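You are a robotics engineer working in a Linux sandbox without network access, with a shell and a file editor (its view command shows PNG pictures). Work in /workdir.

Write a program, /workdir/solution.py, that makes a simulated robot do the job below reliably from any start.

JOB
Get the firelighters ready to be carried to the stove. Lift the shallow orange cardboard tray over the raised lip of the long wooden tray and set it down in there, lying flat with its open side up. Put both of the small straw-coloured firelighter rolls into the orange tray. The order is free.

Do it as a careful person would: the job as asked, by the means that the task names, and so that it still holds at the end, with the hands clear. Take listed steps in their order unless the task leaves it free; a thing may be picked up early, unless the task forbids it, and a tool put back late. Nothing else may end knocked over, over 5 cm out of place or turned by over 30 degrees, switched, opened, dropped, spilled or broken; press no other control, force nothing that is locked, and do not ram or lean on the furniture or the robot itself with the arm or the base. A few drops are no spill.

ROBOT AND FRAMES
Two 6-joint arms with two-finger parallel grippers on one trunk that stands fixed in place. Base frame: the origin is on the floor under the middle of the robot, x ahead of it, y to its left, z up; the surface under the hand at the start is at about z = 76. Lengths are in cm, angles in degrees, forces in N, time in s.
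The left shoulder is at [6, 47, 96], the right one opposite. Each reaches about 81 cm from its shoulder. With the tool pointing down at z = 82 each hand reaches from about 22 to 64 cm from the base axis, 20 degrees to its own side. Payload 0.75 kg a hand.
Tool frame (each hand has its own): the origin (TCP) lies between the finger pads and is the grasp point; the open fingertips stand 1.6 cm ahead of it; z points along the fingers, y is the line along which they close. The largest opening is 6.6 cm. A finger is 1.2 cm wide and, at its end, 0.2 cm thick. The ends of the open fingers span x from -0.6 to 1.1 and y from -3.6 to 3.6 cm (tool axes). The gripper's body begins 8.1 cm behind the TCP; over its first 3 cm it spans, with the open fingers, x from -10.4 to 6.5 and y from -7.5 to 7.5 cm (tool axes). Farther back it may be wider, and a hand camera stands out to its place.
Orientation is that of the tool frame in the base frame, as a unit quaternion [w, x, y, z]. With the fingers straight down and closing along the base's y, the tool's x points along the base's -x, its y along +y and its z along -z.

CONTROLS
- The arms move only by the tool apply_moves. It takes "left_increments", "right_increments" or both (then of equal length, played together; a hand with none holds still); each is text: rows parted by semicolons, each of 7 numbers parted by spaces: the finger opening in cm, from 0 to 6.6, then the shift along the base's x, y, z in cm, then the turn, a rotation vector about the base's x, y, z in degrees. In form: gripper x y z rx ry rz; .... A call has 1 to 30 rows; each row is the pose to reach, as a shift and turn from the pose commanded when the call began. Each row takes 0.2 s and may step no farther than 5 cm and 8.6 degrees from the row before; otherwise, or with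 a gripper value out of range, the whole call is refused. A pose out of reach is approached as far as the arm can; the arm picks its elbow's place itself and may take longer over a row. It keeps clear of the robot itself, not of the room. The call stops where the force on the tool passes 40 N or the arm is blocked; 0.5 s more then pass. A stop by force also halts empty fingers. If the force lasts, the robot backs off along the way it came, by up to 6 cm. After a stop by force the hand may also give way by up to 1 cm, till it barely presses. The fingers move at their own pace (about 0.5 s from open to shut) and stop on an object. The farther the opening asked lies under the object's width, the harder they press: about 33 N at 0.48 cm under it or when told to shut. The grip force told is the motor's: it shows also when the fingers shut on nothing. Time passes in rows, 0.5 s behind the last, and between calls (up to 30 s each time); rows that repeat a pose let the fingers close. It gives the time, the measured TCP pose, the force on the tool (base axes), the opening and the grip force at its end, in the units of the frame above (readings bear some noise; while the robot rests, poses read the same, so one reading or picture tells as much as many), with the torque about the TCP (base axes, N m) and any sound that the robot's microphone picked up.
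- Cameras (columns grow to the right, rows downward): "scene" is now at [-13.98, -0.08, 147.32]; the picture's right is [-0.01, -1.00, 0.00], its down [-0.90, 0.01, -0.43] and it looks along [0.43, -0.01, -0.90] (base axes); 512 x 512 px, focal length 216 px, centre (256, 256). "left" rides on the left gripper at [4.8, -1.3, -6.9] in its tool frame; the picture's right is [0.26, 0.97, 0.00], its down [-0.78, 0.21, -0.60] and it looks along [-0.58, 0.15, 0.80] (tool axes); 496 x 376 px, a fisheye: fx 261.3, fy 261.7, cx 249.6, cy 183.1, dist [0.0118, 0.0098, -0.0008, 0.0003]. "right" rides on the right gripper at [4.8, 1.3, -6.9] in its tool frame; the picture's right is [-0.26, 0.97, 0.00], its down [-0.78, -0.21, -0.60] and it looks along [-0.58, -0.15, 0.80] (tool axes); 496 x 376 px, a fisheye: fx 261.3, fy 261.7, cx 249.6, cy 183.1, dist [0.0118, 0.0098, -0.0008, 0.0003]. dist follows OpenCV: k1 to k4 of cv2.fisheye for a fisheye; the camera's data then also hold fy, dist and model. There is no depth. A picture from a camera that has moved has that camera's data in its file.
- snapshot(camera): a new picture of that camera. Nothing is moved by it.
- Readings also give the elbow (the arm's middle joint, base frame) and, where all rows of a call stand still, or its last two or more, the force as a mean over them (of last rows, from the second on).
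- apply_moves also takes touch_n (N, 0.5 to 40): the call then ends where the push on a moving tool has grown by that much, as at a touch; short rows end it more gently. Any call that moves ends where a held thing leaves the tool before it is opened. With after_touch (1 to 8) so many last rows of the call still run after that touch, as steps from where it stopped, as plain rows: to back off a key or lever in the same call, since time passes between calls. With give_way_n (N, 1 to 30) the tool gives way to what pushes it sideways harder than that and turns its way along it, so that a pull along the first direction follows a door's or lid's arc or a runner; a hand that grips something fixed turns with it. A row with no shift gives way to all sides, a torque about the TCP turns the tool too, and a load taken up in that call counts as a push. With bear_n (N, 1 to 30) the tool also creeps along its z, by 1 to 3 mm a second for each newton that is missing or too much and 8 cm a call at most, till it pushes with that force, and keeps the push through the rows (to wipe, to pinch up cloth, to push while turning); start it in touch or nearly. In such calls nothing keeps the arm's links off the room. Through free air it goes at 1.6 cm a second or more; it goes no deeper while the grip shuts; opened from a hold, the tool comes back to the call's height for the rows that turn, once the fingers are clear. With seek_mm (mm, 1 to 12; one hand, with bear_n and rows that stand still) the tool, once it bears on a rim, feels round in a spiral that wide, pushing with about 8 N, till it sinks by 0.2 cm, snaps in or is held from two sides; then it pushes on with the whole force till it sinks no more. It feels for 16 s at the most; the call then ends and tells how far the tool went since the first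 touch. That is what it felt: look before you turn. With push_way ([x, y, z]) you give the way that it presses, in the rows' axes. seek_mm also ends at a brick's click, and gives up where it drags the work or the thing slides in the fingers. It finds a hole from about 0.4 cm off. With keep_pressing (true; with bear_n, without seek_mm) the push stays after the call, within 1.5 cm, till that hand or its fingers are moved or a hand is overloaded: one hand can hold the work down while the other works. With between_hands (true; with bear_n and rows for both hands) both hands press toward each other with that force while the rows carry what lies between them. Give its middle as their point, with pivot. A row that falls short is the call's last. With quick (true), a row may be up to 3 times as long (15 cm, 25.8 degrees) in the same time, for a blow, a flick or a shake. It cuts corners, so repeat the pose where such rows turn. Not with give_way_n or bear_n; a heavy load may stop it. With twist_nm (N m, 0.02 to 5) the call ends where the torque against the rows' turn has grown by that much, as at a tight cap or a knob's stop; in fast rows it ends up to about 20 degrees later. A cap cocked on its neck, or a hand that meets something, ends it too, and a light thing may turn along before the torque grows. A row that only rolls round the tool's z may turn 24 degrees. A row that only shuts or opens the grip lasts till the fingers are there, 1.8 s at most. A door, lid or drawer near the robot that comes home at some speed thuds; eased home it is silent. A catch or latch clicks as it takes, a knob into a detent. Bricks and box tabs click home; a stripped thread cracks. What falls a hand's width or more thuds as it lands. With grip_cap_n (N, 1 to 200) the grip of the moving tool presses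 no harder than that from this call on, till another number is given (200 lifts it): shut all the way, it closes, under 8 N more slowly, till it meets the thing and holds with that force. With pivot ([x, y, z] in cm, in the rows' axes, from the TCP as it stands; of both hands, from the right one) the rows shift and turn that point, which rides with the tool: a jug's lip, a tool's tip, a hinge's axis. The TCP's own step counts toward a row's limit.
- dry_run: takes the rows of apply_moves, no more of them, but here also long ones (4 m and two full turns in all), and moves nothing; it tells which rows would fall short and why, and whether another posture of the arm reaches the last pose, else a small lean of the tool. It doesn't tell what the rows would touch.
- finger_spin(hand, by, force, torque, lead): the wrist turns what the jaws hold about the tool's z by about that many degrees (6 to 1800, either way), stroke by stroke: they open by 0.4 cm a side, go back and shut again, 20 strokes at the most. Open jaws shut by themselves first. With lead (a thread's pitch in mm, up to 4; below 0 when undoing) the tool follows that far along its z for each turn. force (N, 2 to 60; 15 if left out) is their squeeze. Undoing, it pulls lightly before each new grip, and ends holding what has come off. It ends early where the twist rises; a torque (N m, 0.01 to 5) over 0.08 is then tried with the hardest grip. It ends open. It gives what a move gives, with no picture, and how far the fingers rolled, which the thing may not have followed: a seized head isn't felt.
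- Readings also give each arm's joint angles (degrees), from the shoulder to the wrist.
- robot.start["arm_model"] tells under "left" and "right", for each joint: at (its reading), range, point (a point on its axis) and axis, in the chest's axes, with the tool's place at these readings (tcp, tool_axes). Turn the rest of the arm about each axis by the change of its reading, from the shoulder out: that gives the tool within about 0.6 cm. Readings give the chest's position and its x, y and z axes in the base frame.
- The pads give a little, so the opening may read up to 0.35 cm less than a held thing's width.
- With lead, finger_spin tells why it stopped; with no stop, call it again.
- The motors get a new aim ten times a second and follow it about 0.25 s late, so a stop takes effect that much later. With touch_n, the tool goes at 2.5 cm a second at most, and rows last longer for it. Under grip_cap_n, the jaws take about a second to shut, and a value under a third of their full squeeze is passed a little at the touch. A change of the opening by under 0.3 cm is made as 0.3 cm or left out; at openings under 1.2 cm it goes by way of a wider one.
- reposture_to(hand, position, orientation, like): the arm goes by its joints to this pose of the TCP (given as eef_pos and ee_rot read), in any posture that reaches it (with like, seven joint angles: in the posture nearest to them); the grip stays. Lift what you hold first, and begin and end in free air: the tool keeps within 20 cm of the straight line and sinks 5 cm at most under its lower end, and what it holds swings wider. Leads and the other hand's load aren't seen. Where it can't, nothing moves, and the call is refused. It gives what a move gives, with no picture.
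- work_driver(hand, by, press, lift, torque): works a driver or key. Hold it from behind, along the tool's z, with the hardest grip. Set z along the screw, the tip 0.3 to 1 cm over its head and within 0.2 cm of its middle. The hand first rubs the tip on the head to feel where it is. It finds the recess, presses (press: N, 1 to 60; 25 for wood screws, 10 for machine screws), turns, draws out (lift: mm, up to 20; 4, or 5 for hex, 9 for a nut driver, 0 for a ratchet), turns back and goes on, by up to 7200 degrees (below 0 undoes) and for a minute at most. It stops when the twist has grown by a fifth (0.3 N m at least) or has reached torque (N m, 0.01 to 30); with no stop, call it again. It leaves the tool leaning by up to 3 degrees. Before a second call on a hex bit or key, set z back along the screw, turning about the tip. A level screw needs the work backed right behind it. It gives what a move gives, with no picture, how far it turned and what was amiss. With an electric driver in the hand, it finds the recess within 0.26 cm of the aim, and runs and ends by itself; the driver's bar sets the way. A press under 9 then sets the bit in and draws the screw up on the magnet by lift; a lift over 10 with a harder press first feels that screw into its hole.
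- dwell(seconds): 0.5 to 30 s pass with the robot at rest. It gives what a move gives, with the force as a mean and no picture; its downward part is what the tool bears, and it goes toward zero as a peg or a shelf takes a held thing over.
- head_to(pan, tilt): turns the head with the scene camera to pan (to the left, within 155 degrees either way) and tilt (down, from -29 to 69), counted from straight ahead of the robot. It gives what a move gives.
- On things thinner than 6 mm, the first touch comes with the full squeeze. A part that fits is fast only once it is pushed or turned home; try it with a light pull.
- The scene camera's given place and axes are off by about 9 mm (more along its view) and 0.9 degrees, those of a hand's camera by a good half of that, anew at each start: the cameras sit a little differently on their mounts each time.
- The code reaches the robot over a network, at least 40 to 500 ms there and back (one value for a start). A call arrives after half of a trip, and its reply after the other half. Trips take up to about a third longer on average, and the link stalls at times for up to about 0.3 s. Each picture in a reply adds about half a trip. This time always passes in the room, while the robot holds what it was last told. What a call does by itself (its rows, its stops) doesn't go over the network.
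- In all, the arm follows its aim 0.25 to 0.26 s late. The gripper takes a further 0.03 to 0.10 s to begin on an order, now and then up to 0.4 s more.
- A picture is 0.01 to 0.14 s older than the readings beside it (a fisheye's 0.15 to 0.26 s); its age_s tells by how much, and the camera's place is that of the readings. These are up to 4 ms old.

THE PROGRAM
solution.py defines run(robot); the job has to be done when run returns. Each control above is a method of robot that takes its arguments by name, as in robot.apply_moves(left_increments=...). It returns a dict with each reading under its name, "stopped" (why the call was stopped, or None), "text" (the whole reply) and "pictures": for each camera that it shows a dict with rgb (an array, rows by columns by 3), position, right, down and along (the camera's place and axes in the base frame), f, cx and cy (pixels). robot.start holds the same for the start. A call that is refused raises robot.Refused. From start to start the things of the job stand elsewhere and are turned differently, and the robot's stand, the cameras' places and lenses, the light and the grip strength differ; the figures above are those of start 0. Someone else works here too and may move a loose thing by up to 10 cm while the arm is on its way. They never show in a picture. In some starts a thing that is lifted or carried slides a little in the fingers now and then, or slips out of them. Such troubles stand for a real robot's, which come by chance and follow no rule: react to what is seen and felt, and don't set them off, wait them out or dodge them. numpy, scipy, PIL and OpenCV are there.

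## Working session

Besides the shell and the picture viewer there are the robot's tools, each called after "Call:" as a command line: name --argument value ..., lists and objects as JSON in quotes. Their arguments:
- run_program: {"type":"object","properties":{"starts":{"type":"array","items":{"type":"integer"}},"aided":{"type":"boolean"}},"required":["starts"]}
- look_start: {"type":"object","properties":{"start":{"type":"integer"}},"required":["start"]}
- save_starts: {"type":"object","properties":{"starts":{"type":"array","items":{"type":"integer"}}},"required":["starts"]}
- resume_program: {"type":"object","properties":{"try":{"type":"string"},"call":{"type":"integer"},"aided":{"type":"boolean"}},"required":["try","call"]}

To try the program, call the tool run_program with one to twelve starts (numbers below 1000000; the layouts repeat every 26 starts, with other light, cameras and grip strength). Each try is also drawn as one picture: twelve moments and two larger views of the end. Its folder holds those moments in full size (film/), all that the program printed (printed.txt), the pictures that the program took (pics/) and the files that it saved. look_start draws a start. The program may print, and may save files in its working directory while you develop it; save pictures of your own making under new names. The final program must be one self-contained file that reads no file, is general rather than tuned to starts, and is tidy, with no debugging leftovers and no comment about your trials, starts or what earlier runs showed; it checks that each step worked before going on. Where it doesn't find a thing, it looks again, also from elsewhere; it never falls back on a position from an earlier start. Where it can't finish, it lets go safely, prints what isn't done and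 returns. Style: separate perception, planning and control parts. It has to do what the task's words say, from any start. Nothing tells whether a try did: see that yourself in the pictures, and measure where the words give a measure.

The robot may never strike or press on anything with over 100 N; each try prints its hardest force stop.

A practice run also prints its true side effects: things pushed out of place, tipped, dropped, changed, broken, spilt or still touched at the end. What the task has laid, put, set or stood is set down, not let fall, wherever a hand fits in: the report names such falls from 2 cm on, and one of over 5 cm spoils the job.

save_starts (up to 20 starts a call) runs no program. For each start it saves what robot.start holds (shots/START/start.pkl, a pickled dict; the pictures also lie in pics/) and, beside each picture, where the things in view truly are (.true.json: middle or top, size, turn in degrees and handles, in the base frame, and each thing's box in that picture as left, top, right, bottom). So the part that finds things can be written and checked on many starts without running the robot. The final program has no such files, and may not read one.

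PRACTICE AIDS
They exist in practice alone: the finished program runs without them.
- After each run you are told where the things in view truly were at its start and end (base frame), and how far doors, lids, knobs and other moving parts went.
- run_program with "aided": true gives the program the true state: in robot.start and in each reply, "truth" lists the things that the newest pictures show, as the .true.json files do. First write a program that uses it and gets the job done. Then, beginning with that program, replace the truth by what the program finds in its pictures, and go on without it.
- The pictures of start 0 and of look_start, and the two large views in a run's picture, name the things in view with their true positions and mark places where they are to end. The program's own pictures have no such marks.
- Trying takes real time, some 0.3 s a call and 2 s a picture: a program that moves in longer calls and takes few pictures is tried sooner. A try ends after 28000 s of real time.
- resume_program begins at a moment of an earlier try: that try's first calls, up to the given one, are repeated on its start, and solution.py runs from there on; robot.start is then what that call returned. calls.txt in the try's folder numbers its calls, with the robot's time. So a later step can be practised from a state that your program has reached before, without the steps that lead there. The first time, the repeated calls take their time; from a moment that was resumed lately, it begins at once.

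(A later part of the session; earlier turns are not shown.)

View /workdir/v/a.png

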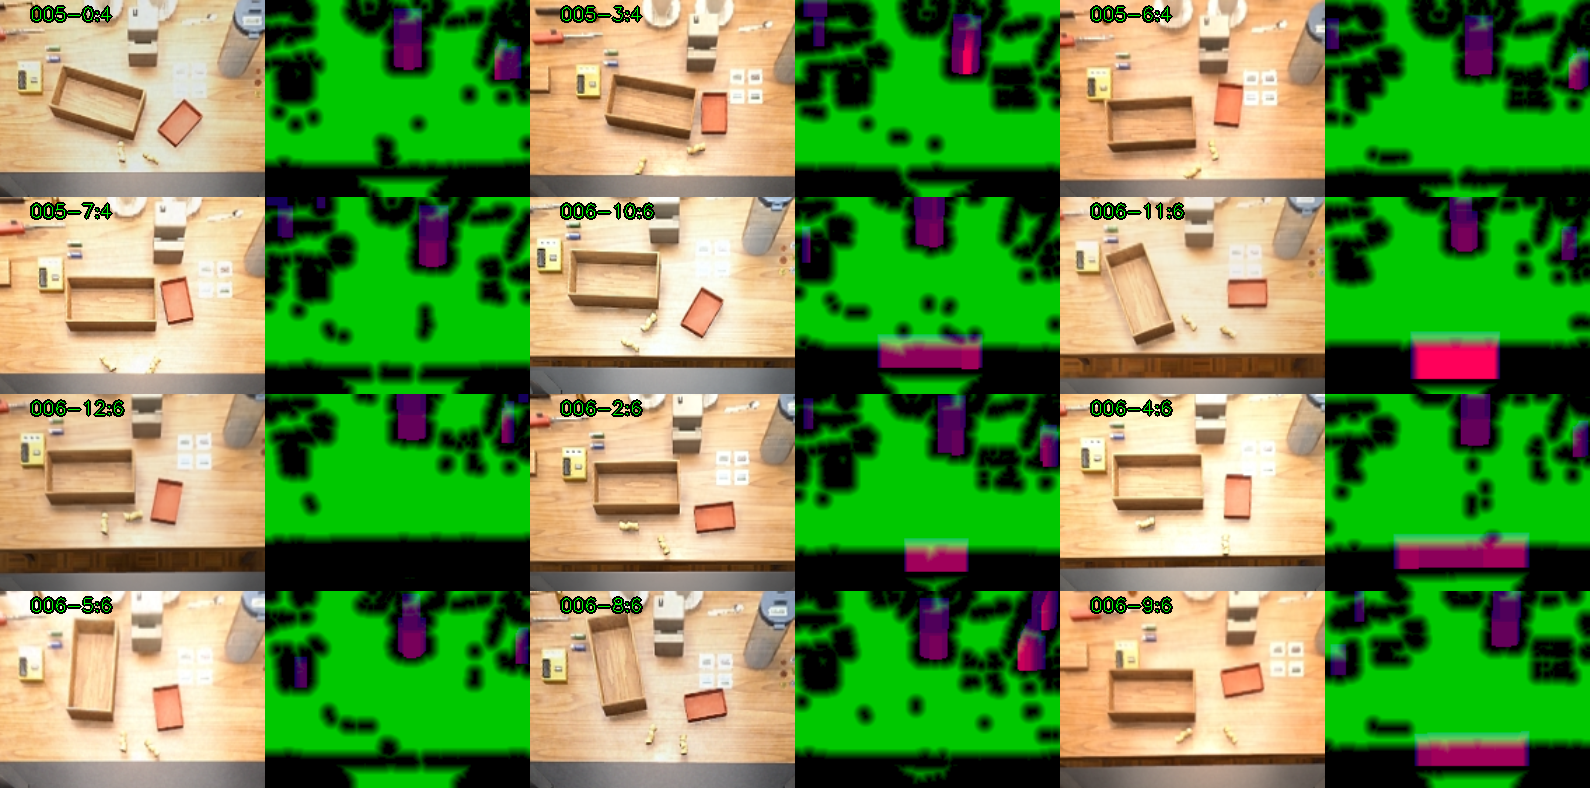

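```bash
cd /workdir && ls src dev runs && wc -l src/* && cat src/1_geometry.py src/2a_view.py
```

```text
dev:
aided_job.py
data.py
events.py
geo.py
lib.py
logs.py
logtail.py
plantest.py
probe1.py
sets.py
show.py
t_carton.py
t_carton2.py
t_ground.py
t_roll.py
t_roll2.py
t_tray.py
trace.py

runs:
003_start0
004_start1
005_start0
005_start3
005_start6
005_start7
006_start10
006_start11
006_start12
006_start2
006_start4
006_start5
006_start8
006_start9

src:
1_geometry.py
2a_view.py
2b_tray.py
2c_carton.py
2d_rolls.py
2e_ground.py
3_planning.py
4_arm.py
  171 src/1_geometry.py
  171 src/2a_view.py
   62 src/2b_tray.py
  128 src/2c_carton.py
   59 src/2d_rolls.py
   45 src/2e_ground.py
  237 src/3_planning.py
  115 src/4_arm.py
  988 total
"""Set the orange cardboard tray into the wooden tray and lay both firelighter rolls into it.

The program repeats look - plan - act until it sees the job done:
  perception  finds the things with the head camera and measures them closely with a hand camera,
  planning    picks the hand, the grasp and the place, by way of the table if no hand reaches both,
  control     moves the arms and checks every step by sight and feel.

"Carton" is the orange cardboard tray, "tray" the wooden one. Lengths are in cm, angles in
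degrees, poses are 4 x 4 matrices in the base frame.
"""
from dataclasses import dataclass, replace
from itertools import product

import cv2
import numpy as np
from scipy import ndimage
from scipy.optimize import least_squares
from scipy.spatial.transform import Rotation

# ======================================================================================
# Geometry and the things of the job
# ======================================================================================

TABLE_Z = 76.0
UP = np.array([0.0, 0.0, 1.0])


def pose(position=(0, 0, 0), turn=(0, 0, 0)):
    """One pose or many, from positions and rotation vectors."""
    position, turn = np.broadcast_arrays(np.asarray(position, float), np.asarray(turn, float))
    out = np.zeros(position.shape[:-1] + (4, 4))
    axes = Rotation.from_rotvec(np.radians(turn).reshape(-1, 3)).as_matrix()
    out[..., :3, :3] = axes.reshape(position.shape[:-1] + (3, 3))
    out[..., :3, 3] = position
    out[..., 3, 3] = 1.0
    return out


def level_poses(x, y, z, yaw):
    x, y, z, yaw = np.broadcast_arrays(x, y, z, yaw)
    return pose(np.stack([x, y, z], -1), yaw[..., None] * UP)


def transform(frames, points):
    """Points (n, 3) carried by one pose or by each of many."""
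    return points @ np.swapaxes(frames[..., :3, :3], -1, -2) + frames[..., None, :3, 3]


def shifted(frames, by):
    out = np.array(frames)
    out[..., :3, 3] += by
    return out


def difference(a, b):
    """The shift and the turn, in base axes, that lead from pose a to pose b."""
    turn = Rotation.from_matrix(b[:3, :3] @ a[:3, :3].T).as_rotvec(degrees=True)
    return np.concatenate([b[:3, 3] - a[:3, 3], turn])


def displaced(frame, step):
    """The pose after a step of the kind that difference() gives."""
    out = shifted(frame, step[:3])
    out[:3, :3] = pose(turn=step[3:])[:3, :3] @ frame[:3, :3]
    return out


def wrapped(angle):
    return (angle + 180.0) % 360.0 - 180.0


def norm(vectors):
    return np.linalg.norm(vectors, axis=-1)


def rectangle(half_x, half_y, z, spacing=1.0):
    """Points along the outline of a level rectangle."""
    corners = np.array([[1, 1], [-1, 1], [-1, -1], [1, -1], [1, 1]]) * [half_x, half_y]
    sides = [np.linspace(a, b, int(np.ceil(norm(b - a) / spacing)), endpoint=False)
             for a, b in zip(corners, corners[1:])]
    flat = np.concatenate(sides)
    return np.column_stack([flat, np.full(len(flat), z)])


@dataclass(frozen=True)
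class Shape:
    """A box; with a wall thickness it is open at the top."""
    name: str
    size: tuple
    wall: float = 0.0
    floor: float = 0.0

    @property
    def half(self):
        return np.array(self.size) / 2

    @property
    def corners(self):
        return np.array(list(product((-1, 1), repeat=3))) * self.half

    @property
    def floor_z(self):
        return self.floor - self.half[2]


CARTON = Shape("orange tray", (14.0, 9.0, 2.0), wall=0.3, floor=0.35)
TRAY = Shape("wooden tray", (30.0, 15.0, 5.0), wall=0.8, floor=0.8)
ROLL = Shape("firelighter roll", (6.0, 2.4, 2.5))


@dataclass(eq=False)
class Thing:
    shape: Shape
    pose: np.ndarray

    @property
    def centre(self):
        return self.pose[:3, 3]

    @property
    def tilt(self):
        return np.degrees(np.arccos(np.clip(self.pose[2, 2], -1, 1)))

    @property
    def yaw(self):
        return np.degrees(np.arctan2(self.pose[1, 0], self.pose[0, 0]))

    @property
    def corners(self):
        return transform(self.pose, self.shape.corners)

    def local(self, points):
        return (points - self.centre) @ self.pose[:3, :3]

    def distance(self, points):
        """How far points are from the thing or, if it is open, from its walls. Room under it does not count."""
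        local, half = self.local(points), self.shape.half
        over_x, over_y = np.abs(local[..., 0]) - half[0], np.abs(local[..., 1]) - half[1]
        aside = np.hypot(np.maximum(over_x, 0), np.maximum(over_y, 0))
        if self.shape.wall:
            aside = np.maximum(aside, -np.maximum(over_x, over_y) - self.shape.wall)
        return np.hypot(aside, np.maximum(local[..., 2] - half[2], 0))

    def surrounds(self, points, slack=0.0):
        """Whether points lie within the walls, seen from above."""
        return np.all(np.abs(self.local(points)[..., :2]) <= self.shape.half[:2] - self.shape.wall + slack, axis=-1)


DECK = Thing(Shape("the robot's deck", (60.0, 140.0, 20.0)), pose((-10.9, 0.0, 73.3)))

POINTING_DOWN = pose(turn=(0, 180, 0))
FINGERTIP = np.array([0.25, 0.0, 1.6])    # between the fingertips, tool frame
WIDE_OPEN = 6.6


def finger_section(opening, side, back):
    """Points round one of the wedge-shaped fingers, so far back from its tip; tool frame."""
    share = min(back / 6.0, 1.0)
    across = np.linspace(-0.5 - 2.0 * share, 0.8 + 1.6 * share, 2 + int(2.5 * share))
    inner, outer = opening / 2, opening / 2 + min(0.25 + 0.42 * back, 2.6)
    return np.array([(x, side * y, FINGERTIP[2] - back) for x in across for y in (inner, outer)])


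def gripper_points(opening):
    """Points on the fingers, the rail, the camera and the rear bracket, tool frame."""
    fingers = [finger_section(opening, side, back)[slice(None) if back < 3 else slice(1, None, 2)]
               for side in (-1, 1) for back in np.arange(0.0, 9.7, 0.8)]
    rail = rectangle(3.5, 7.5, -8.1, 1.5)
    camera = rectangle(1.3, 2.4, -5.9, 1.5) + (5.2, 0, 0)
    bracket = rectangle(3.4, 2.5, -8.1, 1.8) + (-7.0, 0, 0)
    return np.concatenate([*fingers, rail, camera, bracket])


# ======================================================================================
# Perception: pictures
# ======================================================================================

def smoothed(image, sigma):
    return cv2.GaussianBlur(image, (0, 0), sigma)


def grown(mask, radius):
    disc = cv2.getStructuringElement(cv2.MORPH_ELLIPSE, (2 * radius + 1, 2 * radius + 1))
    return cv2.dilate(mask.astype(np.uint8), disc) > 0


def ramp(values, low, high):
    return np.clip((values - low) / (high - low), 0, 1)


ORANGE = 0.6    # redness above which a pixel belongs to the carton rather than to wood


class View:
    """A picture, its camera and the colour maps that tell the things apart."""

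    def __init__(self, picture, mount_error=(0, 0, 0)):
        left, _, right = np.linalg.svd(np.array([picture["right"], picture["down"], picture["along"]], float))
        self.axes = left @ right
        self.eye = picture["position"] + np.asarray(mount_error) @ self.axes
        self.focal = np.array([picture["f"], picture.get("fy", picture["f"])])
        self.centre = np.array([picture["cx"], picture["cy"]])
        self.fisheye = picture["dist"] if picture.get("model") == "fisheye" else None
        self.rgb = picture["rgb"].astype(np.float32)

        red, green, blue = np.moveaxis(smoothed(self.rgb, 0.5 if self.fisheye is None else 1.0), -1, 0)
        self.brightness = np.log(red + green + blue + 30)
        self.shading = np.log(green + blue + 30)
        self.warmth = (red - blue) / (red + 30)
        washed_out = ramp(red, 245, 255) * ramp(green, 140, 180)
        self.redness = (red - green) / (np.abs(red - blue) + 8) + 0.05 * washed_out
        self.yellowness = (1.55 * green - 0.6 * red - blue) * (0.5 / (green + 30) + 0.5 / 255)
        self.hidden = (self.warmth < 0.17) & (red < 150)    # the robot's dark grey, and deep shade

    def lens_gain(self, angle):
        return np.polyval([*self.fisheye[::-1], 1.0], angle ** 2)

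    def project(self, points):
        seen = (points - self.eye) @ self.axes.T
        if self.fisheye is None:
            scale = 1 / np.maximum(seen[..., 2], 1e-3)
        else:
            aside = norm(seen[..., :2]) + 1e-9
            angle = np.arctan2(aside, seen[..., 2])
            scale = angle * self.lens_gain(angle) / aside
        return self.centre + self.focal * seen[..., :2] * scale[..., None]

    def rays(self, pixels):
        flat = (pixels - self.centre) / self.focal
        radius = norm(flat) + 1e-9
        angle = np.arctan(radius)
        if self.fisheye is not None:
            for _ in range(6):
                angle = radius / self.lens_gain(angle)
        return np.concatenate([flat * (np.sin(angle) / radius)[..., None], np.cos(angle)[..., None]], -1) @ self.axes

    def at(self, image, pixels, outside=0.0):
        """The values of a map at these pixels."""
        where = np.moveaxis(pixels, -1, 0)[::-1]
        return ndimage.map_coordinates(image.astype(np.float32), where, order=1, cval=outside)

    def shows(self, pixels):
        return self.at(self.hidden, pixels, outside=1.0) < 0.3


def hand_view(picture, mount_error, tool, opening):
    """A hand camera's picture with the fingers marked as hiding it."""
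    view = View(picture, mount_error)
    fingers = np.zeros(view.hidden.shape, np.uint8)
    for side, back in product((-1, 1), range(8)):
        piece = np.concatenate([finger_section(opening, side, back), finger_section(opening, side, back + 1)])
        cv2.fillConvexPoly(fingers, cv2.convexHull(np.round(view.project(transform(tool, piece))).astype(np.int32)), 1)
    view.hidden |= fingers > 0
    return view


def measure_mount_error(pictures, tool):
    """How far a hand camera sits off its given place (camera axes), from where it sees the open fingertips.

    The pictures show the fingers over different ground; the last was taken at this tool pose.
    """
    views = [View(picture) for picture in pictures]
    view = views[-1]
    dark = np.all([(each.warmth < 0.42) & (each.rgb[..., 0] < 125) for each in views], axis=0)
    dark = ndimage.binary_opening(dark, np.ones((3, 3)))
    tips = transform(tool, np.array([[0.7, -3.4, FINGERTIP[2]], [0.7, 3.4, FINGERTIP[2]]]))
    expected, seen = view.project(tips), []
    for pixel in expected:
        corner = np.maximum(np.round(pixel).astype(int) - 60, 0)
        blobs, count = ndimage.label(dark[corner[1]:corner[1] + 120, corner[0]:corner[0] + 120])
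        if not count:
            return None
        finger = np.argwhere(blobs == np.bincount(blobs.ravel())[1:].argmax() + 1)[:, ::-1] + corner
        seen.append(finger[np.argmax(finger @ [0.45 * np.sign(expected[:, 0].mean() - pixel[0]), -1])])
    fit = least_squares(lambda error: (view.project(tips - error @ view.axes) - seen).ravel(), np.zeros(3))
    return fit.x if np.abs(fit.fun).max() < 3.5 and norm(fit.x) < 3.0 else None


@dataclass
class Area:
    """A level grid, for looking at pictures from above."""
    middle: np.ndarray
    half: tuple
    cell: float

    @property
    def points(self):
        x, y = (np.arange(-half, half + self.cell / 2, self.cell) for half in self.half)
        return self.middle + np.stack(np.meshgrid(x, y, 0.0, indexing="ij"), -1)[:, :, 0]

    def patch(self, yaw, along, across):
        """A kernel that averages over a turned rectangle, given by its extents."""
        reach = int(np.hypot(np.abs(along).max(), np.abs(across).max()) / self.cell) + 1
        x, y = np.mgrid[-reach:reach + 1, -reach:reach + 1] * self.cell
        cos, sin = np.cos(np.radians(yaw)), np.sin(np.radians(yaw))
        kernel = np.ones(x.shape, np.float32)
        for values, (low, high) in ((cos * x + sin * y, along), (cos * y - sin * x, across)):
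            kernel *= np.clip(np.minimum(values - low, high - values) / self.cell + 0.5, 0, 1)
        return kernel / kernel.sum()


def averaged(image, kernel):
    return cv2.filter2D(image.astype(np.float32), -1, kernel, borderType=cv2.BORDER_CONSTANT)


class Overhead:
    """A picture redrawn from above at one height."""

    def __init__(self, view, area):
        self.view, self.area, self.points = view, area, area.points
        self.pixels = view.project(self.points)
        self.seen = view.shows(self.pixels)
        self.yellowness = self.map(view.yellowness)
        self.shading = self.map(view.shading)
        self.roughness = np.abs(self.shading - smoothed(self.shading, 1.0 / area.cell))

    def map(self, image):
        return self.view.at(image, self.pixels)

    def covered_by(self, thing, margin):
        rays = self.points - self.view.eye
        return beyond_outline(thing, self.view.eye, rays / norm(rays)[..., None]) < margin

    def lifted_to(self, z):
        """Where the lines of sight to the grid pass another height."""
        eye = self.view.eye
        return eye + (self.points - eye) * (z - eye[2]) / (self.area.middle[2] - eye[2])

    def busy(self):
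        """Where there is anything but plain wood."""
        return (smoothed(self.roughness, 0.4 / self.area.cell) > 0.055) | ~self.seen

    def dark(self):
        """Where it is darker than the lit table top."""
        return (self.shading < np.percentile(self.shading, 70) - 0.42) | ~self.seen

    def off_table(self):
        """The floor and the robot's deck in front of the table's edge."""
        return np.logical_and.accumulate(ndimage.binary_closing(self.dark(), np.ones((3, 3)), border_value=1), axis=0)


WORK_MIDDLE, WORK_HALF = np.array([43.0, 3.0, TABLE_Z]), (27.0, 39.0)    # what the hands can reach of the table
```

```bash
cd /workdir && cat src/2b_tray.py src/2c_carton.py
```

```text
# ======================================================================================
# Perception: the wooden tray
# ======================================================================================

def tray_edges(spacing):
    """Points on the top and bottom edges of the walls' faces: place, edge direction, face normal, way into the face."""
    edges = []
    for quarter, inner, top in product(range(4), (False, True), (False, True)):
        half_length, half_depth = (TRAY.half[:2] if quarter % 2 == 0 else TRAY.half[1::-1]) - inner * TRAY.wall
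        z = TRAY.half[2] if top else TRAY.floor_z if inner else -TRAY.half[2]
        turn = pose(turn=90 * quarter * UP)[:3, :3]
        for along in np.linspace(-1, 1, int(2 * half_length / spacing)) * (half_length - 0.8):
            edges.append(np.array([[along, half_depth, z], [1, 0, 0], [0, -1 if inner else 1, 0],
                                   [0, 0, -1 if top else 1]]) @ turn.T)
    return np.moveaxis(np.array(edges), 1, 0)


def tray_contrast(view, poses, spacing, blur):
    """How much darker the walls' faces are than the rim, floor and table beside them, if the tray stood so."""
    places, *directions = tray_edges(spacing)
    places = transform(poses, places)
    along, normal, inward = (transform(poses, direction) - poses[:, None, :3, 3] for direction in directions)
    facing = np.sum((view.eye - places) * normal, -1) / norm(view.eye - places)
    pixels = view.project(places)
    along, inward = (view.project(places + direction) - pixels for direction in (along, inward))
    across = along[..., ::-1] * [1, -1] / norm(along)[..., None]
    across *= np.sign(np.sum(across * inward, -1))[..., None] * (0.3 + blur)
    wood = ~grown(view.hidden | (view.redness > ORANGE), 1)
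    brightness = smoothed(view.brightness, blur)
    step = view.at(brightness, pixels - across) - view.at(brightness, pixels + across)
    weights = ramp(facing, 0.0, 0.2)
    seen = view.at(wood, pixels - across) * view.at(wood, pixels + across)
    return np.sum(weights * seen * np.tanh(step / 0.25), -1) / np.sum(weights, -1)


def best_tray_poses(view, around, reach, steps, spacing, blur, count=1):
    shifts = [np.arange(-half, half + step / 2, step) for half, step in zip(reach, steps)]
    spots = around + np.stack(np.meshgrid(*shifts, indexing="ij"), -1)
    x, y, yaw = spots.reshape(-1, 3).T
    poses = level_poses(x, y, TABLE_Z + TRAY.half[2], yaw)
    scores = np.concatenate([tray_contrast(view, part, spacing, blur) for part in np.array_split(poses, 1 + len(x) // 8000)])
    scores = scores.reshape(spots.shape[:-1])
    peaks = scores == ndimage.maximum_filter(scores, 5)
    best = np.argsort(-scores[peaks])[:count]
    return list(zip(scores[peaks][best], spots[peaks][best]))


def find_tray(view, near=None):
    """The wooden tray in a picture of the head camera, anywhere or up to a hand's width from where it was."""
    if near is None:
        guesses = best_tray_poses(view, (*WORK_MIDDLE[:2], 0), (*WORK_HALF, 90), (1.5, 1.5, 7.5), 5.0, 2.0, count=6)
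    else:
        guesses = best_tray_poses(view, (*near.centre[:2], near.yaw), (12, 12, 30), (1.2, 1.2, 6), 4.0, 1.6, count=4)
    fits = []
    for _, spot in guesses:
        [(_, spot)] = best_tray_poses(view, spot, (1.6, 1.6, 6), (0.4, 0.4, 2), 2.0, 0.8)
        fits += best_tray_poses(view, spot, (0.45, 0.45, 1.5), (0.15, 0.15, 0.5), 1.0, 0.6)
    score, (x, y, yaw) = max(fits, key=lambda fit: fit[0])
    DBG.update(tray=sorted([(round(s,2),p.round(1)) for s,p in fits],key=lambda f:-f[0]))
    return Thing(TRAY, level_poses(x, y, TABLE_Z + TRAY.half[2], yaw)) if score > 0.1 else None


# ======================================================================================
# Perception: the carton
# ======================================================================================

BOX_EDGES = np.array([(corner, corner | bit) for corner in range(8) for bit in (1, 2, 4) if not corner & bit])


def beyond_outline(thing, eye, rays):
    """By how far rays pass outside of a box's outline; negative within it."""
    corners = thing.corners - eye
    normals = np.cross(corners[BOX_EDGES[:, 0]], corners[BOX_EDGES[:, 1]])
    normals *= (-np.sign(normals @ corners.mean(0)) / norm(normals))[:, None]
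    bounding = normals[np.max(normals @ corners.T, axis=1) < 1e-6]
    return np.max(rays @ bounding.T, axis=-1) * norm(corners.mean(0))


def zero_crossings(field):
    """Where a map changes its sign between neighbouring pixels, as (column, row)."""
    points = []
    for step in np.eye(2, dtype=int):
        here, there = field[:field.shape[0] - step[0], :field.shape[1] - step[1]], field[step[0]:, step[1]:]
        crossed = (here > 0) != (there > 0)
        points.append(np.argwhere(crossed) + (here / np.where(crossed, here - there, 1))[crossed][:, None] * step)
    return np.concatenate(points)[:, ::-1]


def behind_rim(tray, eye, rays):
    """Whether rays graze or hit the wooden tray's rim on their way down."""
    reach = (tray.centre[2] + TRAY.half[2] - eye[2]) / np.minimum(rays[:, 2], -1e-3)
    at_rim = eye + reach[:, None] * rays
    eye_side = np.sign(tray.local(eye)[:2]) * tray.local(at_rim)[:, :2] > TRAY.half[:2] - TRAY.wall - 0.9
    return np.any(eye_side & (np.abs(tray.local(eye)[:2]) > TRAY.half[:2] - 2.0), axis=-1)


def ray_hull(rays):
    """The corner rays of a bundle's convex hull, and the outward normals of its sides."""
    middle = rays.mean(0)
    flat = rays @ np.linalg.svd(middle[None])[2][1:].T / np.maximum(rays @ middle, 0.05)[:, None]
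    corners = rays[cv2.convexHull(flat.astype(np.float32), returnPoints=False)[:, 0]]
    normals = np.cross(corners, np.roll(corners, 1, axis=0))
    return corners, normals * (-np.sign(normals @ middle) / (norm(normals) + 1e-12))[:, None]


class OrangeEdge:
    """The outer edge of the orange patch near an expected carton, as far as nothing hides it."""

    def __init__(self, view, carton, margin, tray=None):
        self.eye, self.rays = view.eye, np.empty((0, 3))
        self.pixel = norm(carton.centre - view.eye) / view.focal[0]
        close = view.fisheye is not None
        field = (smoothed(view.redness, 1.5) if close else view.redness) - ORANGE
        solid = ndimage.binary_opening((field > 0) & ~view.hidden, np.ones((5, 5) if close else (2, 2)))
        blobs, count = ndimage.label(solid)
        pixels = np.argwhere(solid)[::11 if close else 1]
        members = blobs[tuple(pixels.T)]
        near = np.bincount(members, beyond_outline(carton, view.eye, view.rays(pixels[:, ::-1])) < margin, count + 1)
        belongs = (near > 0.5 * np.bincount(members, minlength=count + 1)) & (near > 0.1 * near.max())
        patch = belongs[blobs]
        if patch.sum() < 30:
            return

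        pixels = zero_crossings(field)
        pixels = pixels[view.at(grown(patch, 2) & ~grown(view.hidden, 6 if close else 2), pixels) > 0.9]
        rays = view.rays(pixels)
        self.hull, normals = ray_hull(view.rays(np.argwhere(patch & ~ndimage.binary_erosion(patch))[:, ::-1]))
        rays = rays[np.abs(np.max(rays @ normals.T, axis=1)) * view.focal[0] < (5.0 if close else 1.6)]
        if tray is not None:
            rays = rays[~behind_rim(tray, view.eye, rays)]
        self.rays = rays[::1 + len(rays) // 400]

    def fit(self, guess, leeway, frame=None, start=(0, 0, 0, 0, 0, 0)):
        """The carton's pose whose outline lies on the edge, and its misfit.

        leeway is how far the guess may be off, as a shift and a turn in the given frame. A last
        unknown takes up that blur moves the whole edge in or out by about a pixel.
        """
        frame = guess.pose if frame is None else frame
        leeway = np.append(leeway, 0.5 * self.pixel)
        within_frame = np.linalg.inv(frame) @ guess.pose
        rays = np.concatenate([self.rays, self.hull])
        on_edge = np.arange(len(rays)) < len(self.rays)
        weights = np.sqrt(np.where(on_edge, 40 / len(self.rays), 15 / len(self.hull)))

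        def carton(step):
            return Thing(CARTON, frame @ pose(step[:3], step[3:6]) @ within_frame)

        def misfits(step, scale):
            off = (beyond_outline(carton(step), self.eye, rays) + step[6]) / scale
            off = np.where(on_edge, off, np.maximum(off, 0))
            return np.concatenate([weights * np.sign(off) * np.sqrt(np.log1p(off ** 2)), step / leeway])

        step = np.append(start, 0.0)
        for scale in (2.0, 0.7, max(0.2, self.pixel)):
            result = least_squares(misfits, step, args=(scale,), x_scale=leeway, ftol=1e-4, max_nfev=30)
            step = result.x
        return carton(step), result.cost

    def agreement(self, carton):
        """The share of the edge that lies on this carton's outline."""
        return np.mean(np.abs(beyond_outline(carton, self.eye, self.rays)) < 0.35)


def lying(shape, x, y, yaw, tray):
    """A thing that lies flat at this spot, on the table or on the floor of the wooden tray."""
    floor = TRAY.floor if tray.surrounds(np.array([x, y, TABLE_Z])) else 0.0
    return Thing(shape, level_poses(x, y, TABLE_Z + floor + shape.half[2], yaw))


def find_carton(view, tray):
    """The carton in a picture of the head camera, taken as lying flat, and how badly that fits."""
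    area = Area(WORK_MIDDLE + 1.5 * UP, WORK_HALF, 0.5)
    pixels = view.project(area.points)
    orange = view.at((view.redness > ORANGE) & ~view.hidden, pixels) > 0.5
    blobs, count = ndimage.label(~grown(~grown(ndimage.binary_opening(orange), 5), 5))
    found = []
    for blob in (blobs == label for label in range(1, count + 1)):
        if not 25 < blob.sum() * area.cell ** 2 < 230:
            continue
        (x, y), sides, angle = cv2.minAreaRect(area.points[blob][:, :2].astype(np.float32))
        for yaw in (angle, angle + 90):
            guess = lying(CARTON, x, y, yaw, tray)
            edge = OrangeEdge(view, guess, 2.0, tray if tray.surrounds(guess.centre) else None)
            if len(edge.rays) > 25:
                found.append(edge.fit(guess, np.array([4, 4, 0.15, 0.3, 0.3, 20])))
    DBG.update(carton=sorted([(round(c,1),t.centre.round()) for t,c in found],key=lambda f:f[0]))
    return min(found, key=lambda fit: fit[1], default=(None, np.inf))
```

```bash
cd /workdir && cat src/2d_rolls.py src/2e_ground.py src/3_planning.py
```

```text
# ======================================================================================
# Perception: the rolls
# ======================================================================================

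ROLL_CORE = ((-2.6, 2.6), (-0.75, 0.75))
ROLL_SIDES = [((-2.6, 2.6), (1.7, 2.7)), ((-2.6, 2.6), (-2.7, -1.7)),
              ((3.6, 4.6), (-1.0, 1.0)), ((-4.6, -3.6), (-1.0, 1.0))]


def yellow_spots(top, yaws, least):
    """Roll-sized spots that are yellower than what lies round them, as (contrast, roll)."""
    if not top.seen.any():
        return []
    yellowness = np.where(top.seen, top.yellowness, np.median(top.yellowness[top.seen]))
    contrasts = []
    for yaw in yaws:
        sides = np.sort([averaged(yellowness, top.area.patch(yaw, *side)) for side in ROLL_SIDES], axis=0)
        contrasts.append(averaged(yellowness, top.area.patch(yaw, *ROLL_CORE)) - sides[2:].mean(0))
    contrast, turn = np.max(contrasts, axis=0), np.argmax(contrasts, axis=0)
    peaks = (contrast == ndimage.maximum_filter(contrast, int(3.2 / top.area.cell) | 1)) & (contrast > least)
    return [(contrast[i, j], Thing(ROLL, level_poses(*top.points[i, j], yaws[turn[i, j]]))) for i, j in np.argwhere(peaks)]


def footprint(top, roll, half_length, half_width):
    return np.all(np.abs(roll.local(top.points)[..., :2]) < (half_length, half_width), axis=-1)


def likely_rolls(view, area, tray, carton):
    """What looks like a roll from afar, as (likeness, roll) with the best first: yellowish, lumpy and on its own."""
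    top = Overhead(view, area)
    explained = top.covered_by(tray, 1.0) | top.covered_by(carton, 1.0) | grown(top.off_table(), int(1.5 / area.cell))
    busy = top.busy() & ~explained
    on_rim = tray.distance(top.lifted_to(tray.centre[2] + TRAY.half[2])) < 0.5
    redness = top.map(view.redness)
    found = []
    for contrast, roll in yellow_spots(top, np.arange(0, 180, 15), 0.025):
        core, body = footprint(top, roll, 2.6, 0.9), footprint(top, roll, 3.0, 1.3)
        ring = footprint(top, roll, 6.0, 4.4) & ~footprint(top, roll, 4.2, 2.6)
        DBG.setdefault('f',{})[id(roll)]=np.array([contrast,top.roughness[body].mean(),busy[ring].mean(),np.percentile(top.yellowness[core],80),redness[core].mean(),on_rim[core].mean(),top.seen[body].mean(),explained[core].mean()])
        likeness = (min(contrast, 0.09) * ramp(top.roughness[body].mean(), 0.025, 0.07)
                    * (1 - 0.7 * ramp(busy[ring].mean(), 0.1, 0.45))
                    * (1 - 0.8 * ramp(np.percentile(top.yellowness[core], 80), 0.2, 0.28))
                    * (1 - ramp(redness[core].mean(), 0.36, 0.52))
                    * (1 - 0.8 * ramp(on_rim[core].mean(), 0.25, 0.6))
                    * ramp(top.seen[body].mean(), 0.6, 0.95))
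        found.append((likeness, roll))
    return apart(sorted(found, key=lambda spot: -spot[0]))


def apart(spots):
    """Of spots that overlap, the first."""
    kept = []
    for likeness, roll in spots:
        axis = transform(roll.pose, np.linspace((-2, 0, 0), (2, 0, 0), 5))
        if all(other.distance(axis).min() > 0.3 for _, other in kept):
            kept.append((likeness, roll))
    return kept


# ======================================================================================
# Perception: free table and other things that stand on it
# ======================================================================================

class Ground:
    """Where the table is bare, and where strange things may rise from it."""
    CELL, TALLEST = 0.5, 18

    def __init__(self, view, things):
        area = Area(WORK_MIDDLE + (6, 0, 0), np.add(WORK_HALF, (8, 8)), self.CELL)
        top = Overhead(view, area)
        self.origin = top.points[0, 0]
        ours = np.any([top.covered_by(thing, 1.6) for thing in things], axis=0)
        off_table = top.off_table()

        warmth = top.map(view.warmth)
        strange = top.busy() | top.dark() | (smoothed(warmth, 3.0) - warmth > 0.06)
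        specks = ~ndimage.binary_opening(strange, np.ones((2, 2)))
        self.bare = ndimage.distance_transform_edt((specks | ours) & ~off_table) * self.CELL

        sides = ndimage.binary_opening(top.dark() & ~ours & ~off_table, np.ones((6, 6)))
        sides = ndimage.binary_closing(sides, np.ones((7, 3)))
        standing, levels = sides, []
        for height in range(self.TALLEST):
            sight = view.eye + (top.points + height * UP - view.eye) * (view.eye[2] - TABLE_Z) / (view.eye[2] - TABLE_Z - height)
            standing = standing & (self.look_up(sides.astype(float), sight) > 0.5)
            levels.append(ndimage.maximum_filter1d(standing, 17, axis=0, origin=8, mode="constant"))
        solid = np.stack(levels + [np.zeros_like(sides)] * 8, -1)
        self.heights=solid.sum(-1); DBG['top']=top
        self.space = (ndimage.distance_transform_edt(~solid, (self.CELL, self.CELL, 1.0)) if solid.any()
                      else np.full(solid.shape, 99.0))

    def look_up(self, grid, points):
        where = (points - self.origin) / (self.CELL, self.CELL, 1.0)
        return ndimage.map_coordinates(grid, np.moveaxis(where, -1, 0)[:grid.ndim], order=1, mode="nearest")

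    def room(self, points):
        """How much bare table there is round these points."""
        return self.look_up(self.bare, points)

    def distance(self, points):
        """How far points are from the tall strange things."""
        return self.look_up(self.space, points)


# ======================================================================================
# Planning
# ======================================================================================

HOVER = 10.0                              # the hand comes to and leaves a place this high above it
MIN_CLEARANCE = 0.35
AMPLE_CLEARANCE = 2.0
RELAY_COST = 2.0


def underside(shape):
    return rectangle(*shape.half[:2], -shape.half[2])


def lean_and_heading(tools):
    """Split tool orientations into a lean from the vertical (rotation vector) and a heading about it."""
    along, across = tools[..., :3, 2], tools[..., :3, 0]
    axis = np.cross(-UP, along)
    angle = np.degrees(np.arctan2(norm(axis), -along[..., 2]))
    lean = axis * (angle / np.maximum(norm(axis), 1e-9))[..., None]
    upright = across - (along - UP) * (-across[..., 2] / (1 - along[..., 2]))[..., None]
    return lean, np.degrees(np.arctan2(-upright[..., 1], -upright[..., 0]))


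class Reach:
    """Which tool poses an arm can take, and the ways between them."""

    def __init__(self, model, chest):
        joints = np.array(model["point"])
        self.shoulder = joints[1] + chest
        self.span = norm(joints[3] - joints[1]) + norm(joints[5] - joints[3])
        self.hand_length = norm(np.array(model["tcp"]) - joints[5])

    def to_wrist(self, tools):
        return tools[..., :3, 3] - self.hand_length * tools[..., :3, 2] - self.shoulder

    def bearing(self, tools):
        wrist = self.to_wrist(tools)
        return np.degrees(np.arctan2(wrist[..., 1], wrist[..., 0]))

    def cost(self, tools):
        """How awkward it is to work at these poses; infinite where the arm cannot."""
        lean, heading = lean_and_heading(tools)
        twist = np.abs(wrapped(heading - self.bearing(tools)))
        wrist = self.to_wrist(shifted(tools, HOVER * UP))
        spare = self.span - norm(wrist)
        inward = -np.sum(tools[..., :3, 2] * wrist, -1) / norm(wrist)
        cost = (np.maximum(6.0 - spare, 0) / 4) ** 2 + (norm(lean) / 25) ** 2 + 0.5 * (twist / 150) ** 4
        return np.where((spare > 1.0) & (twist < 155) & (norm(lean) < 42) & (inward < 0.55), cost, np.inf)

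    def way(self, start, end, shares):
        """Poses along the straight way; the hand turns the way round that the wrist allows."""
        ends = np.array([start, end])
        lean, heading = lean_and_heading(ends)
        heading = self.bearing(ends) + wrapped(heading - self.bearing(ends))
        mix = np.column_stack([1 - shares, shares])
        return pose(mix @ ends[:, :3, 3], mix @ lean) @ pose(turn=(mix @ heading)[:, None] * UP) @ POINTING_DOWN


@dataclass
class Options:
    """Poses to choose from, with what speaks against each."""
    poses: np.ndarray
    costs: np.ndarray

    def __getitem__(self, which):
        return Options(self.poses[which], self.costs[which])

    def feasible(self):
        return self[np.isfinite(self.costs)]


def wall_grasps():
    """Pinches on the carton's walls, in the carton's frame. The hand may lean along the wall."""
    poses, costs = [], []
    for wall, flip, place, lean in product(range(4), (0, 180), (-1, -0.5, 0, 0.5, 1), range(-35, 36, 7)):
        half_length, half_depth = CARTON.half[:2] if wall % 2 == 0 else CARTON.half[1::-1]
        along = place * (half_length - 2.6)
        height = CARTON.floor_z + 0.45 + 0.6 * abs(np.sin(np.radians(lean)))
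        poses.append(pose(turn=90 * wall * UP) @ pose((along, half_depth - CARTON.wall / 2, height), (0, lean, 0))
                     @ pose(turn=flip * UP) @ POINTING_DOWN @ pose(-FINGERTIP))
        costs.append((along / 4) ** 2)
    return Options(np.array(poses), np.array(costs))


def roll_grasps():
    """Grasps across a roll, in the roll's frame."""
    poses, costs = [], []
    for flip, along, pitch, bank in product((0, 180), (-1, 0, 1), range(-35, 36, 7), range(-18, 19, 9)):
        height = -ROLL.half[2] + 0.45 + 0.6 * abs(np.sin(np.radians(pitch))) + 2.0 * abs(np.sin(np.radians(bank)))
        poses.append(pose((0, 0, height), (bank, 0, 0)) @ pose((along, 0, 0), (0, pitch, 0))
                     @ pose(turn=flip * UP) @ POINTING_DOWN @ pose(-FINGERTIP))
        costs.append(0.3 * along ** 2 + (bank / 18) ** 2)
    return Options(np.array(poses), np.array(costs))


@dataclass(frozen=True)
class Handling:
    """How a kind of thing is gripped."""
    grasps: Options
    openings: tuple     # on the way down, the preferred one first
    release: float      # opening for letting go
    squeeze: float      # N
    held: tuple         # range of the opening while the thing is in the fingers


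HANDLING = {
    CARTON: Handling(wall_grasps(), openings=(3.8, 2.4), release=1.8, squeeze=14.0, held=(0.08, 1.0)),
    ROLL: Handling(roll_grasps(), openings=(5.6, 4.2), release=3.6, squeeze=10.0, held=(1.5, 3.8)),
}


def places_within(shape, container):
    """Poses for a thing on the floor of its container."""
    z = container.shape.floor_z + shape.half[2]
    if shape is CARTON:
        spots = [(x, y, yaw, (x / 6) ** 2)
                 for x, y, yaw in product((-5, -2.5, 0, 2.5, 5), (-0.8, 0, 0.8), (0, 180))]
    else:
        spots = [(end * x, 0, yaw, 0.01 * abs(wrapped(2 * yaw - 180)) / 2)
                 for end, x, yaw in product((-1, 1), (2.4, 3.1), (60, 90, 120, 240, 270, 300))]
        spots += [(end * 2.6, y, yaw, 0.6) for end, y, yaw in product((-1, 1), (-1.2, 0, 1.2), (0, 180))]
    x, y, yaw, costs = np.array(spots, float).T
    return Options(container.pose @ level_poses(x, y, z, yaw), costs)


@dataclass
class Transfer:
    """One pick and place."""
    hand: str
    thing: Thing
    grasp: np.ndarray       # the tool in the thing's frame
    opening: float
    place: np.ndarray       # where the thing is to lie
    container: Thing        # None for a place on the table
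    cost: float


class Planner:
    def __init__(self, reaches, scene):
        self.reaches, self.scene = reaches, scene

    def clearance(self, points, without=None):
        """Least distance from each set of points (..., n, 3) to the room and the things in it."""
        distances = [thing.distance(points) for thing in [DECK, *self.scene.things] if thing is not without]
        return np.min(distances + [self.scene.ground.distance(points)], axis=(0, -1))

    @staticmethod
    def crowding(clearance):
        return np.where(clearance > MIN_CLEARANCE, np.maximum(AMPLE_CLEARANCE - clearance, 0) ** 2, np.inf)

    def tool_costs(self, hand, tools, opening, without=None):
        costs = self.reaches[hand].cost(tools)
        flat_costs, flat_tools, body = costs.reshape(-1), tools.reshape(-1, 4, 4), gripper_points(opening)
        reachable = np.flatnonzero(np.isfinite(flat_costs))
        for part in np.array_split(reachable, 1 + len(reachable) // 500):
            flat_costs[part] += self.crowding(self.clearance(transform(flat_tools[part], body), without))
        return flat_costs.reshape(costs.shape)

    def pick_costs(self, hand, thing):
        """The cost of each grasp on a thing, and the opening to come down with."""
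        handling = HANDLING[thing.shape]
        tools = thing.pose @ handling.grasps.poses
        passed = None if thing.shape.wall else thing
        costs = np.array([self.tool_costs(hand, tools, opening, passed) + 0.8 * rank
                          for rank, opening in enumerate(handling.openings)])
        return handling.grasps.costs + costs.min(0), np.array(handling.openings)[costs.argmin(0)]

    def roomy(self, thing, places):
        """The places where the thing itself fits, the tight ones at a higher cost."""
        outline = transform(places.poses, underside(thing.shape))
        weight = 1.0 if thing.shape is CARTON else 0.5
        return Options(places.poses, places.costs + weight * self.crowding(self.clearance(outline, thing))).feasible()

    def put_costs(self, hand, thing, grasps, places):
        """Costs (place, grasp) of setting a thing down."""
        tools = places.poses[:, None] @ grasps[None]
        return places.costs[:, None] + self.tool_costs(hand, tools, HANDLING[thing.shape].release, thing)

    def best_transfer(self, hand, thing, places, container):
        costs, openings = self.pick_costs(hand, thing)
        usable = np.argsort(costs)[:min(120, np.isfinite(costs).sum())]
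        if not len(usable) or not len(places.costs):
            return None
        grasps = HANDLING[thing.shape].grasps.poses[usable]
        total = costs[usable] + self.put_costs(hand, thing, grasps, places)
        place, grasp = np.unravel_index(total.argmin(), total.shape)
        if np.isinf(total[place, grasp]):
            return None
        return Transfer(hand, thing, grasps[grasp], openings[usable[grasp]], places.poses[place], container,
                        total[place, grasp])

    def table_places(self, thing):
        """Free places on the table between the arms."""
        x, y, yaw = np.meshgrid(np.arange(22, 56, 1.5), np.arange(-18, 18.1, 1.5), np.arange(0, 180, 22.5))
        poses = level_poses(x.ravel(), y.ravel(), TABLE_Z + thing.shape.half[2], yaw.ravel())
        room = self.scene.ground.room(transform(poses, underside(thing.shape))).min(-1)
        in_tray = self.scene.tray.surrounds(poses[:, :3, 3])
        costs = np.where((room > 1.0) & ~in_tray, (np.maximum(4.0 - room, 0) / 2) ** 2, np.inf)
        return self.roomy(thing, Options(poses, costs).feasible())

    def relay(self, first, second, thing, places):
        """The first hand sets the thing down where the second can take it on to one of the places."""
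        handling = HANDLING[thing.shape]
        onward = handling.grasps.costs + self.put_costs(second, thing, handling.grasps.poses, places).min(0)
        grasps = Options(handling.grasps.poses, onward).feasible()
        stops = self.table_places(thing)
        if not len(grasps.costs) or not len(stops.costs):
            return None
        grasps = grasps[np.argsort(grasps.costs)[:60]]
        tools = stops.poses[:, None] @ grasps.poses[None]
        way = 0.02 * norm(stops.poses[:, :3, 3] - thing.centre)
        first_reach = self.reaches[first].cost(stops.poses[:, None] @ handling.grasps.poses[None, ::7]).min(1)
        rough = stops.costs + way + first_reach + (grasps.costs + self.reaches[second].cost(tools)).min(1)
        short_list = np.argsort(rough)[:120]
        pick = (grasps.costs + self.tool_costs(second, tools[short_list], handling.openings[0], thing)).min(1)
        stops = Options(stops.poses[short_list], (stops.costs + way)[short_list] + pick + RELAY_COST).feasible()
        stops = stops[np.argsort(stops.costs)[:60]]
        both_ways = Options(np.concatenate([stops.poses, stops.poses @ pose(turn=180 * UP)]), np.tile(stops.costs, 2))
        return self.best_transfer(first, thing, both_ways, None)

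    def toward(self, thing, container):
        """The best next transfer on the way of a thing into its container."""
        places = self.roomy(thing, places_within(thing.shape, container))
        if not len(places.costs):
            return None
        direct = cheapest(self.best_transfer(hand, thing, places, container) for hand in self.reaches)
        if direct and direct.cost < 2 * RELAY_COST:
            return direct
        near, far = sorted(self.reaches, key=lambda hand: norm(container.centre - self.reaches[hand].shoulder))
        return cheapest([direct, self.relay(far, near, thing, places)])


def cheapest(transfers):
    return min(filter(None, transfers), key=lambda transfer: transfer.cost, default=None)
```

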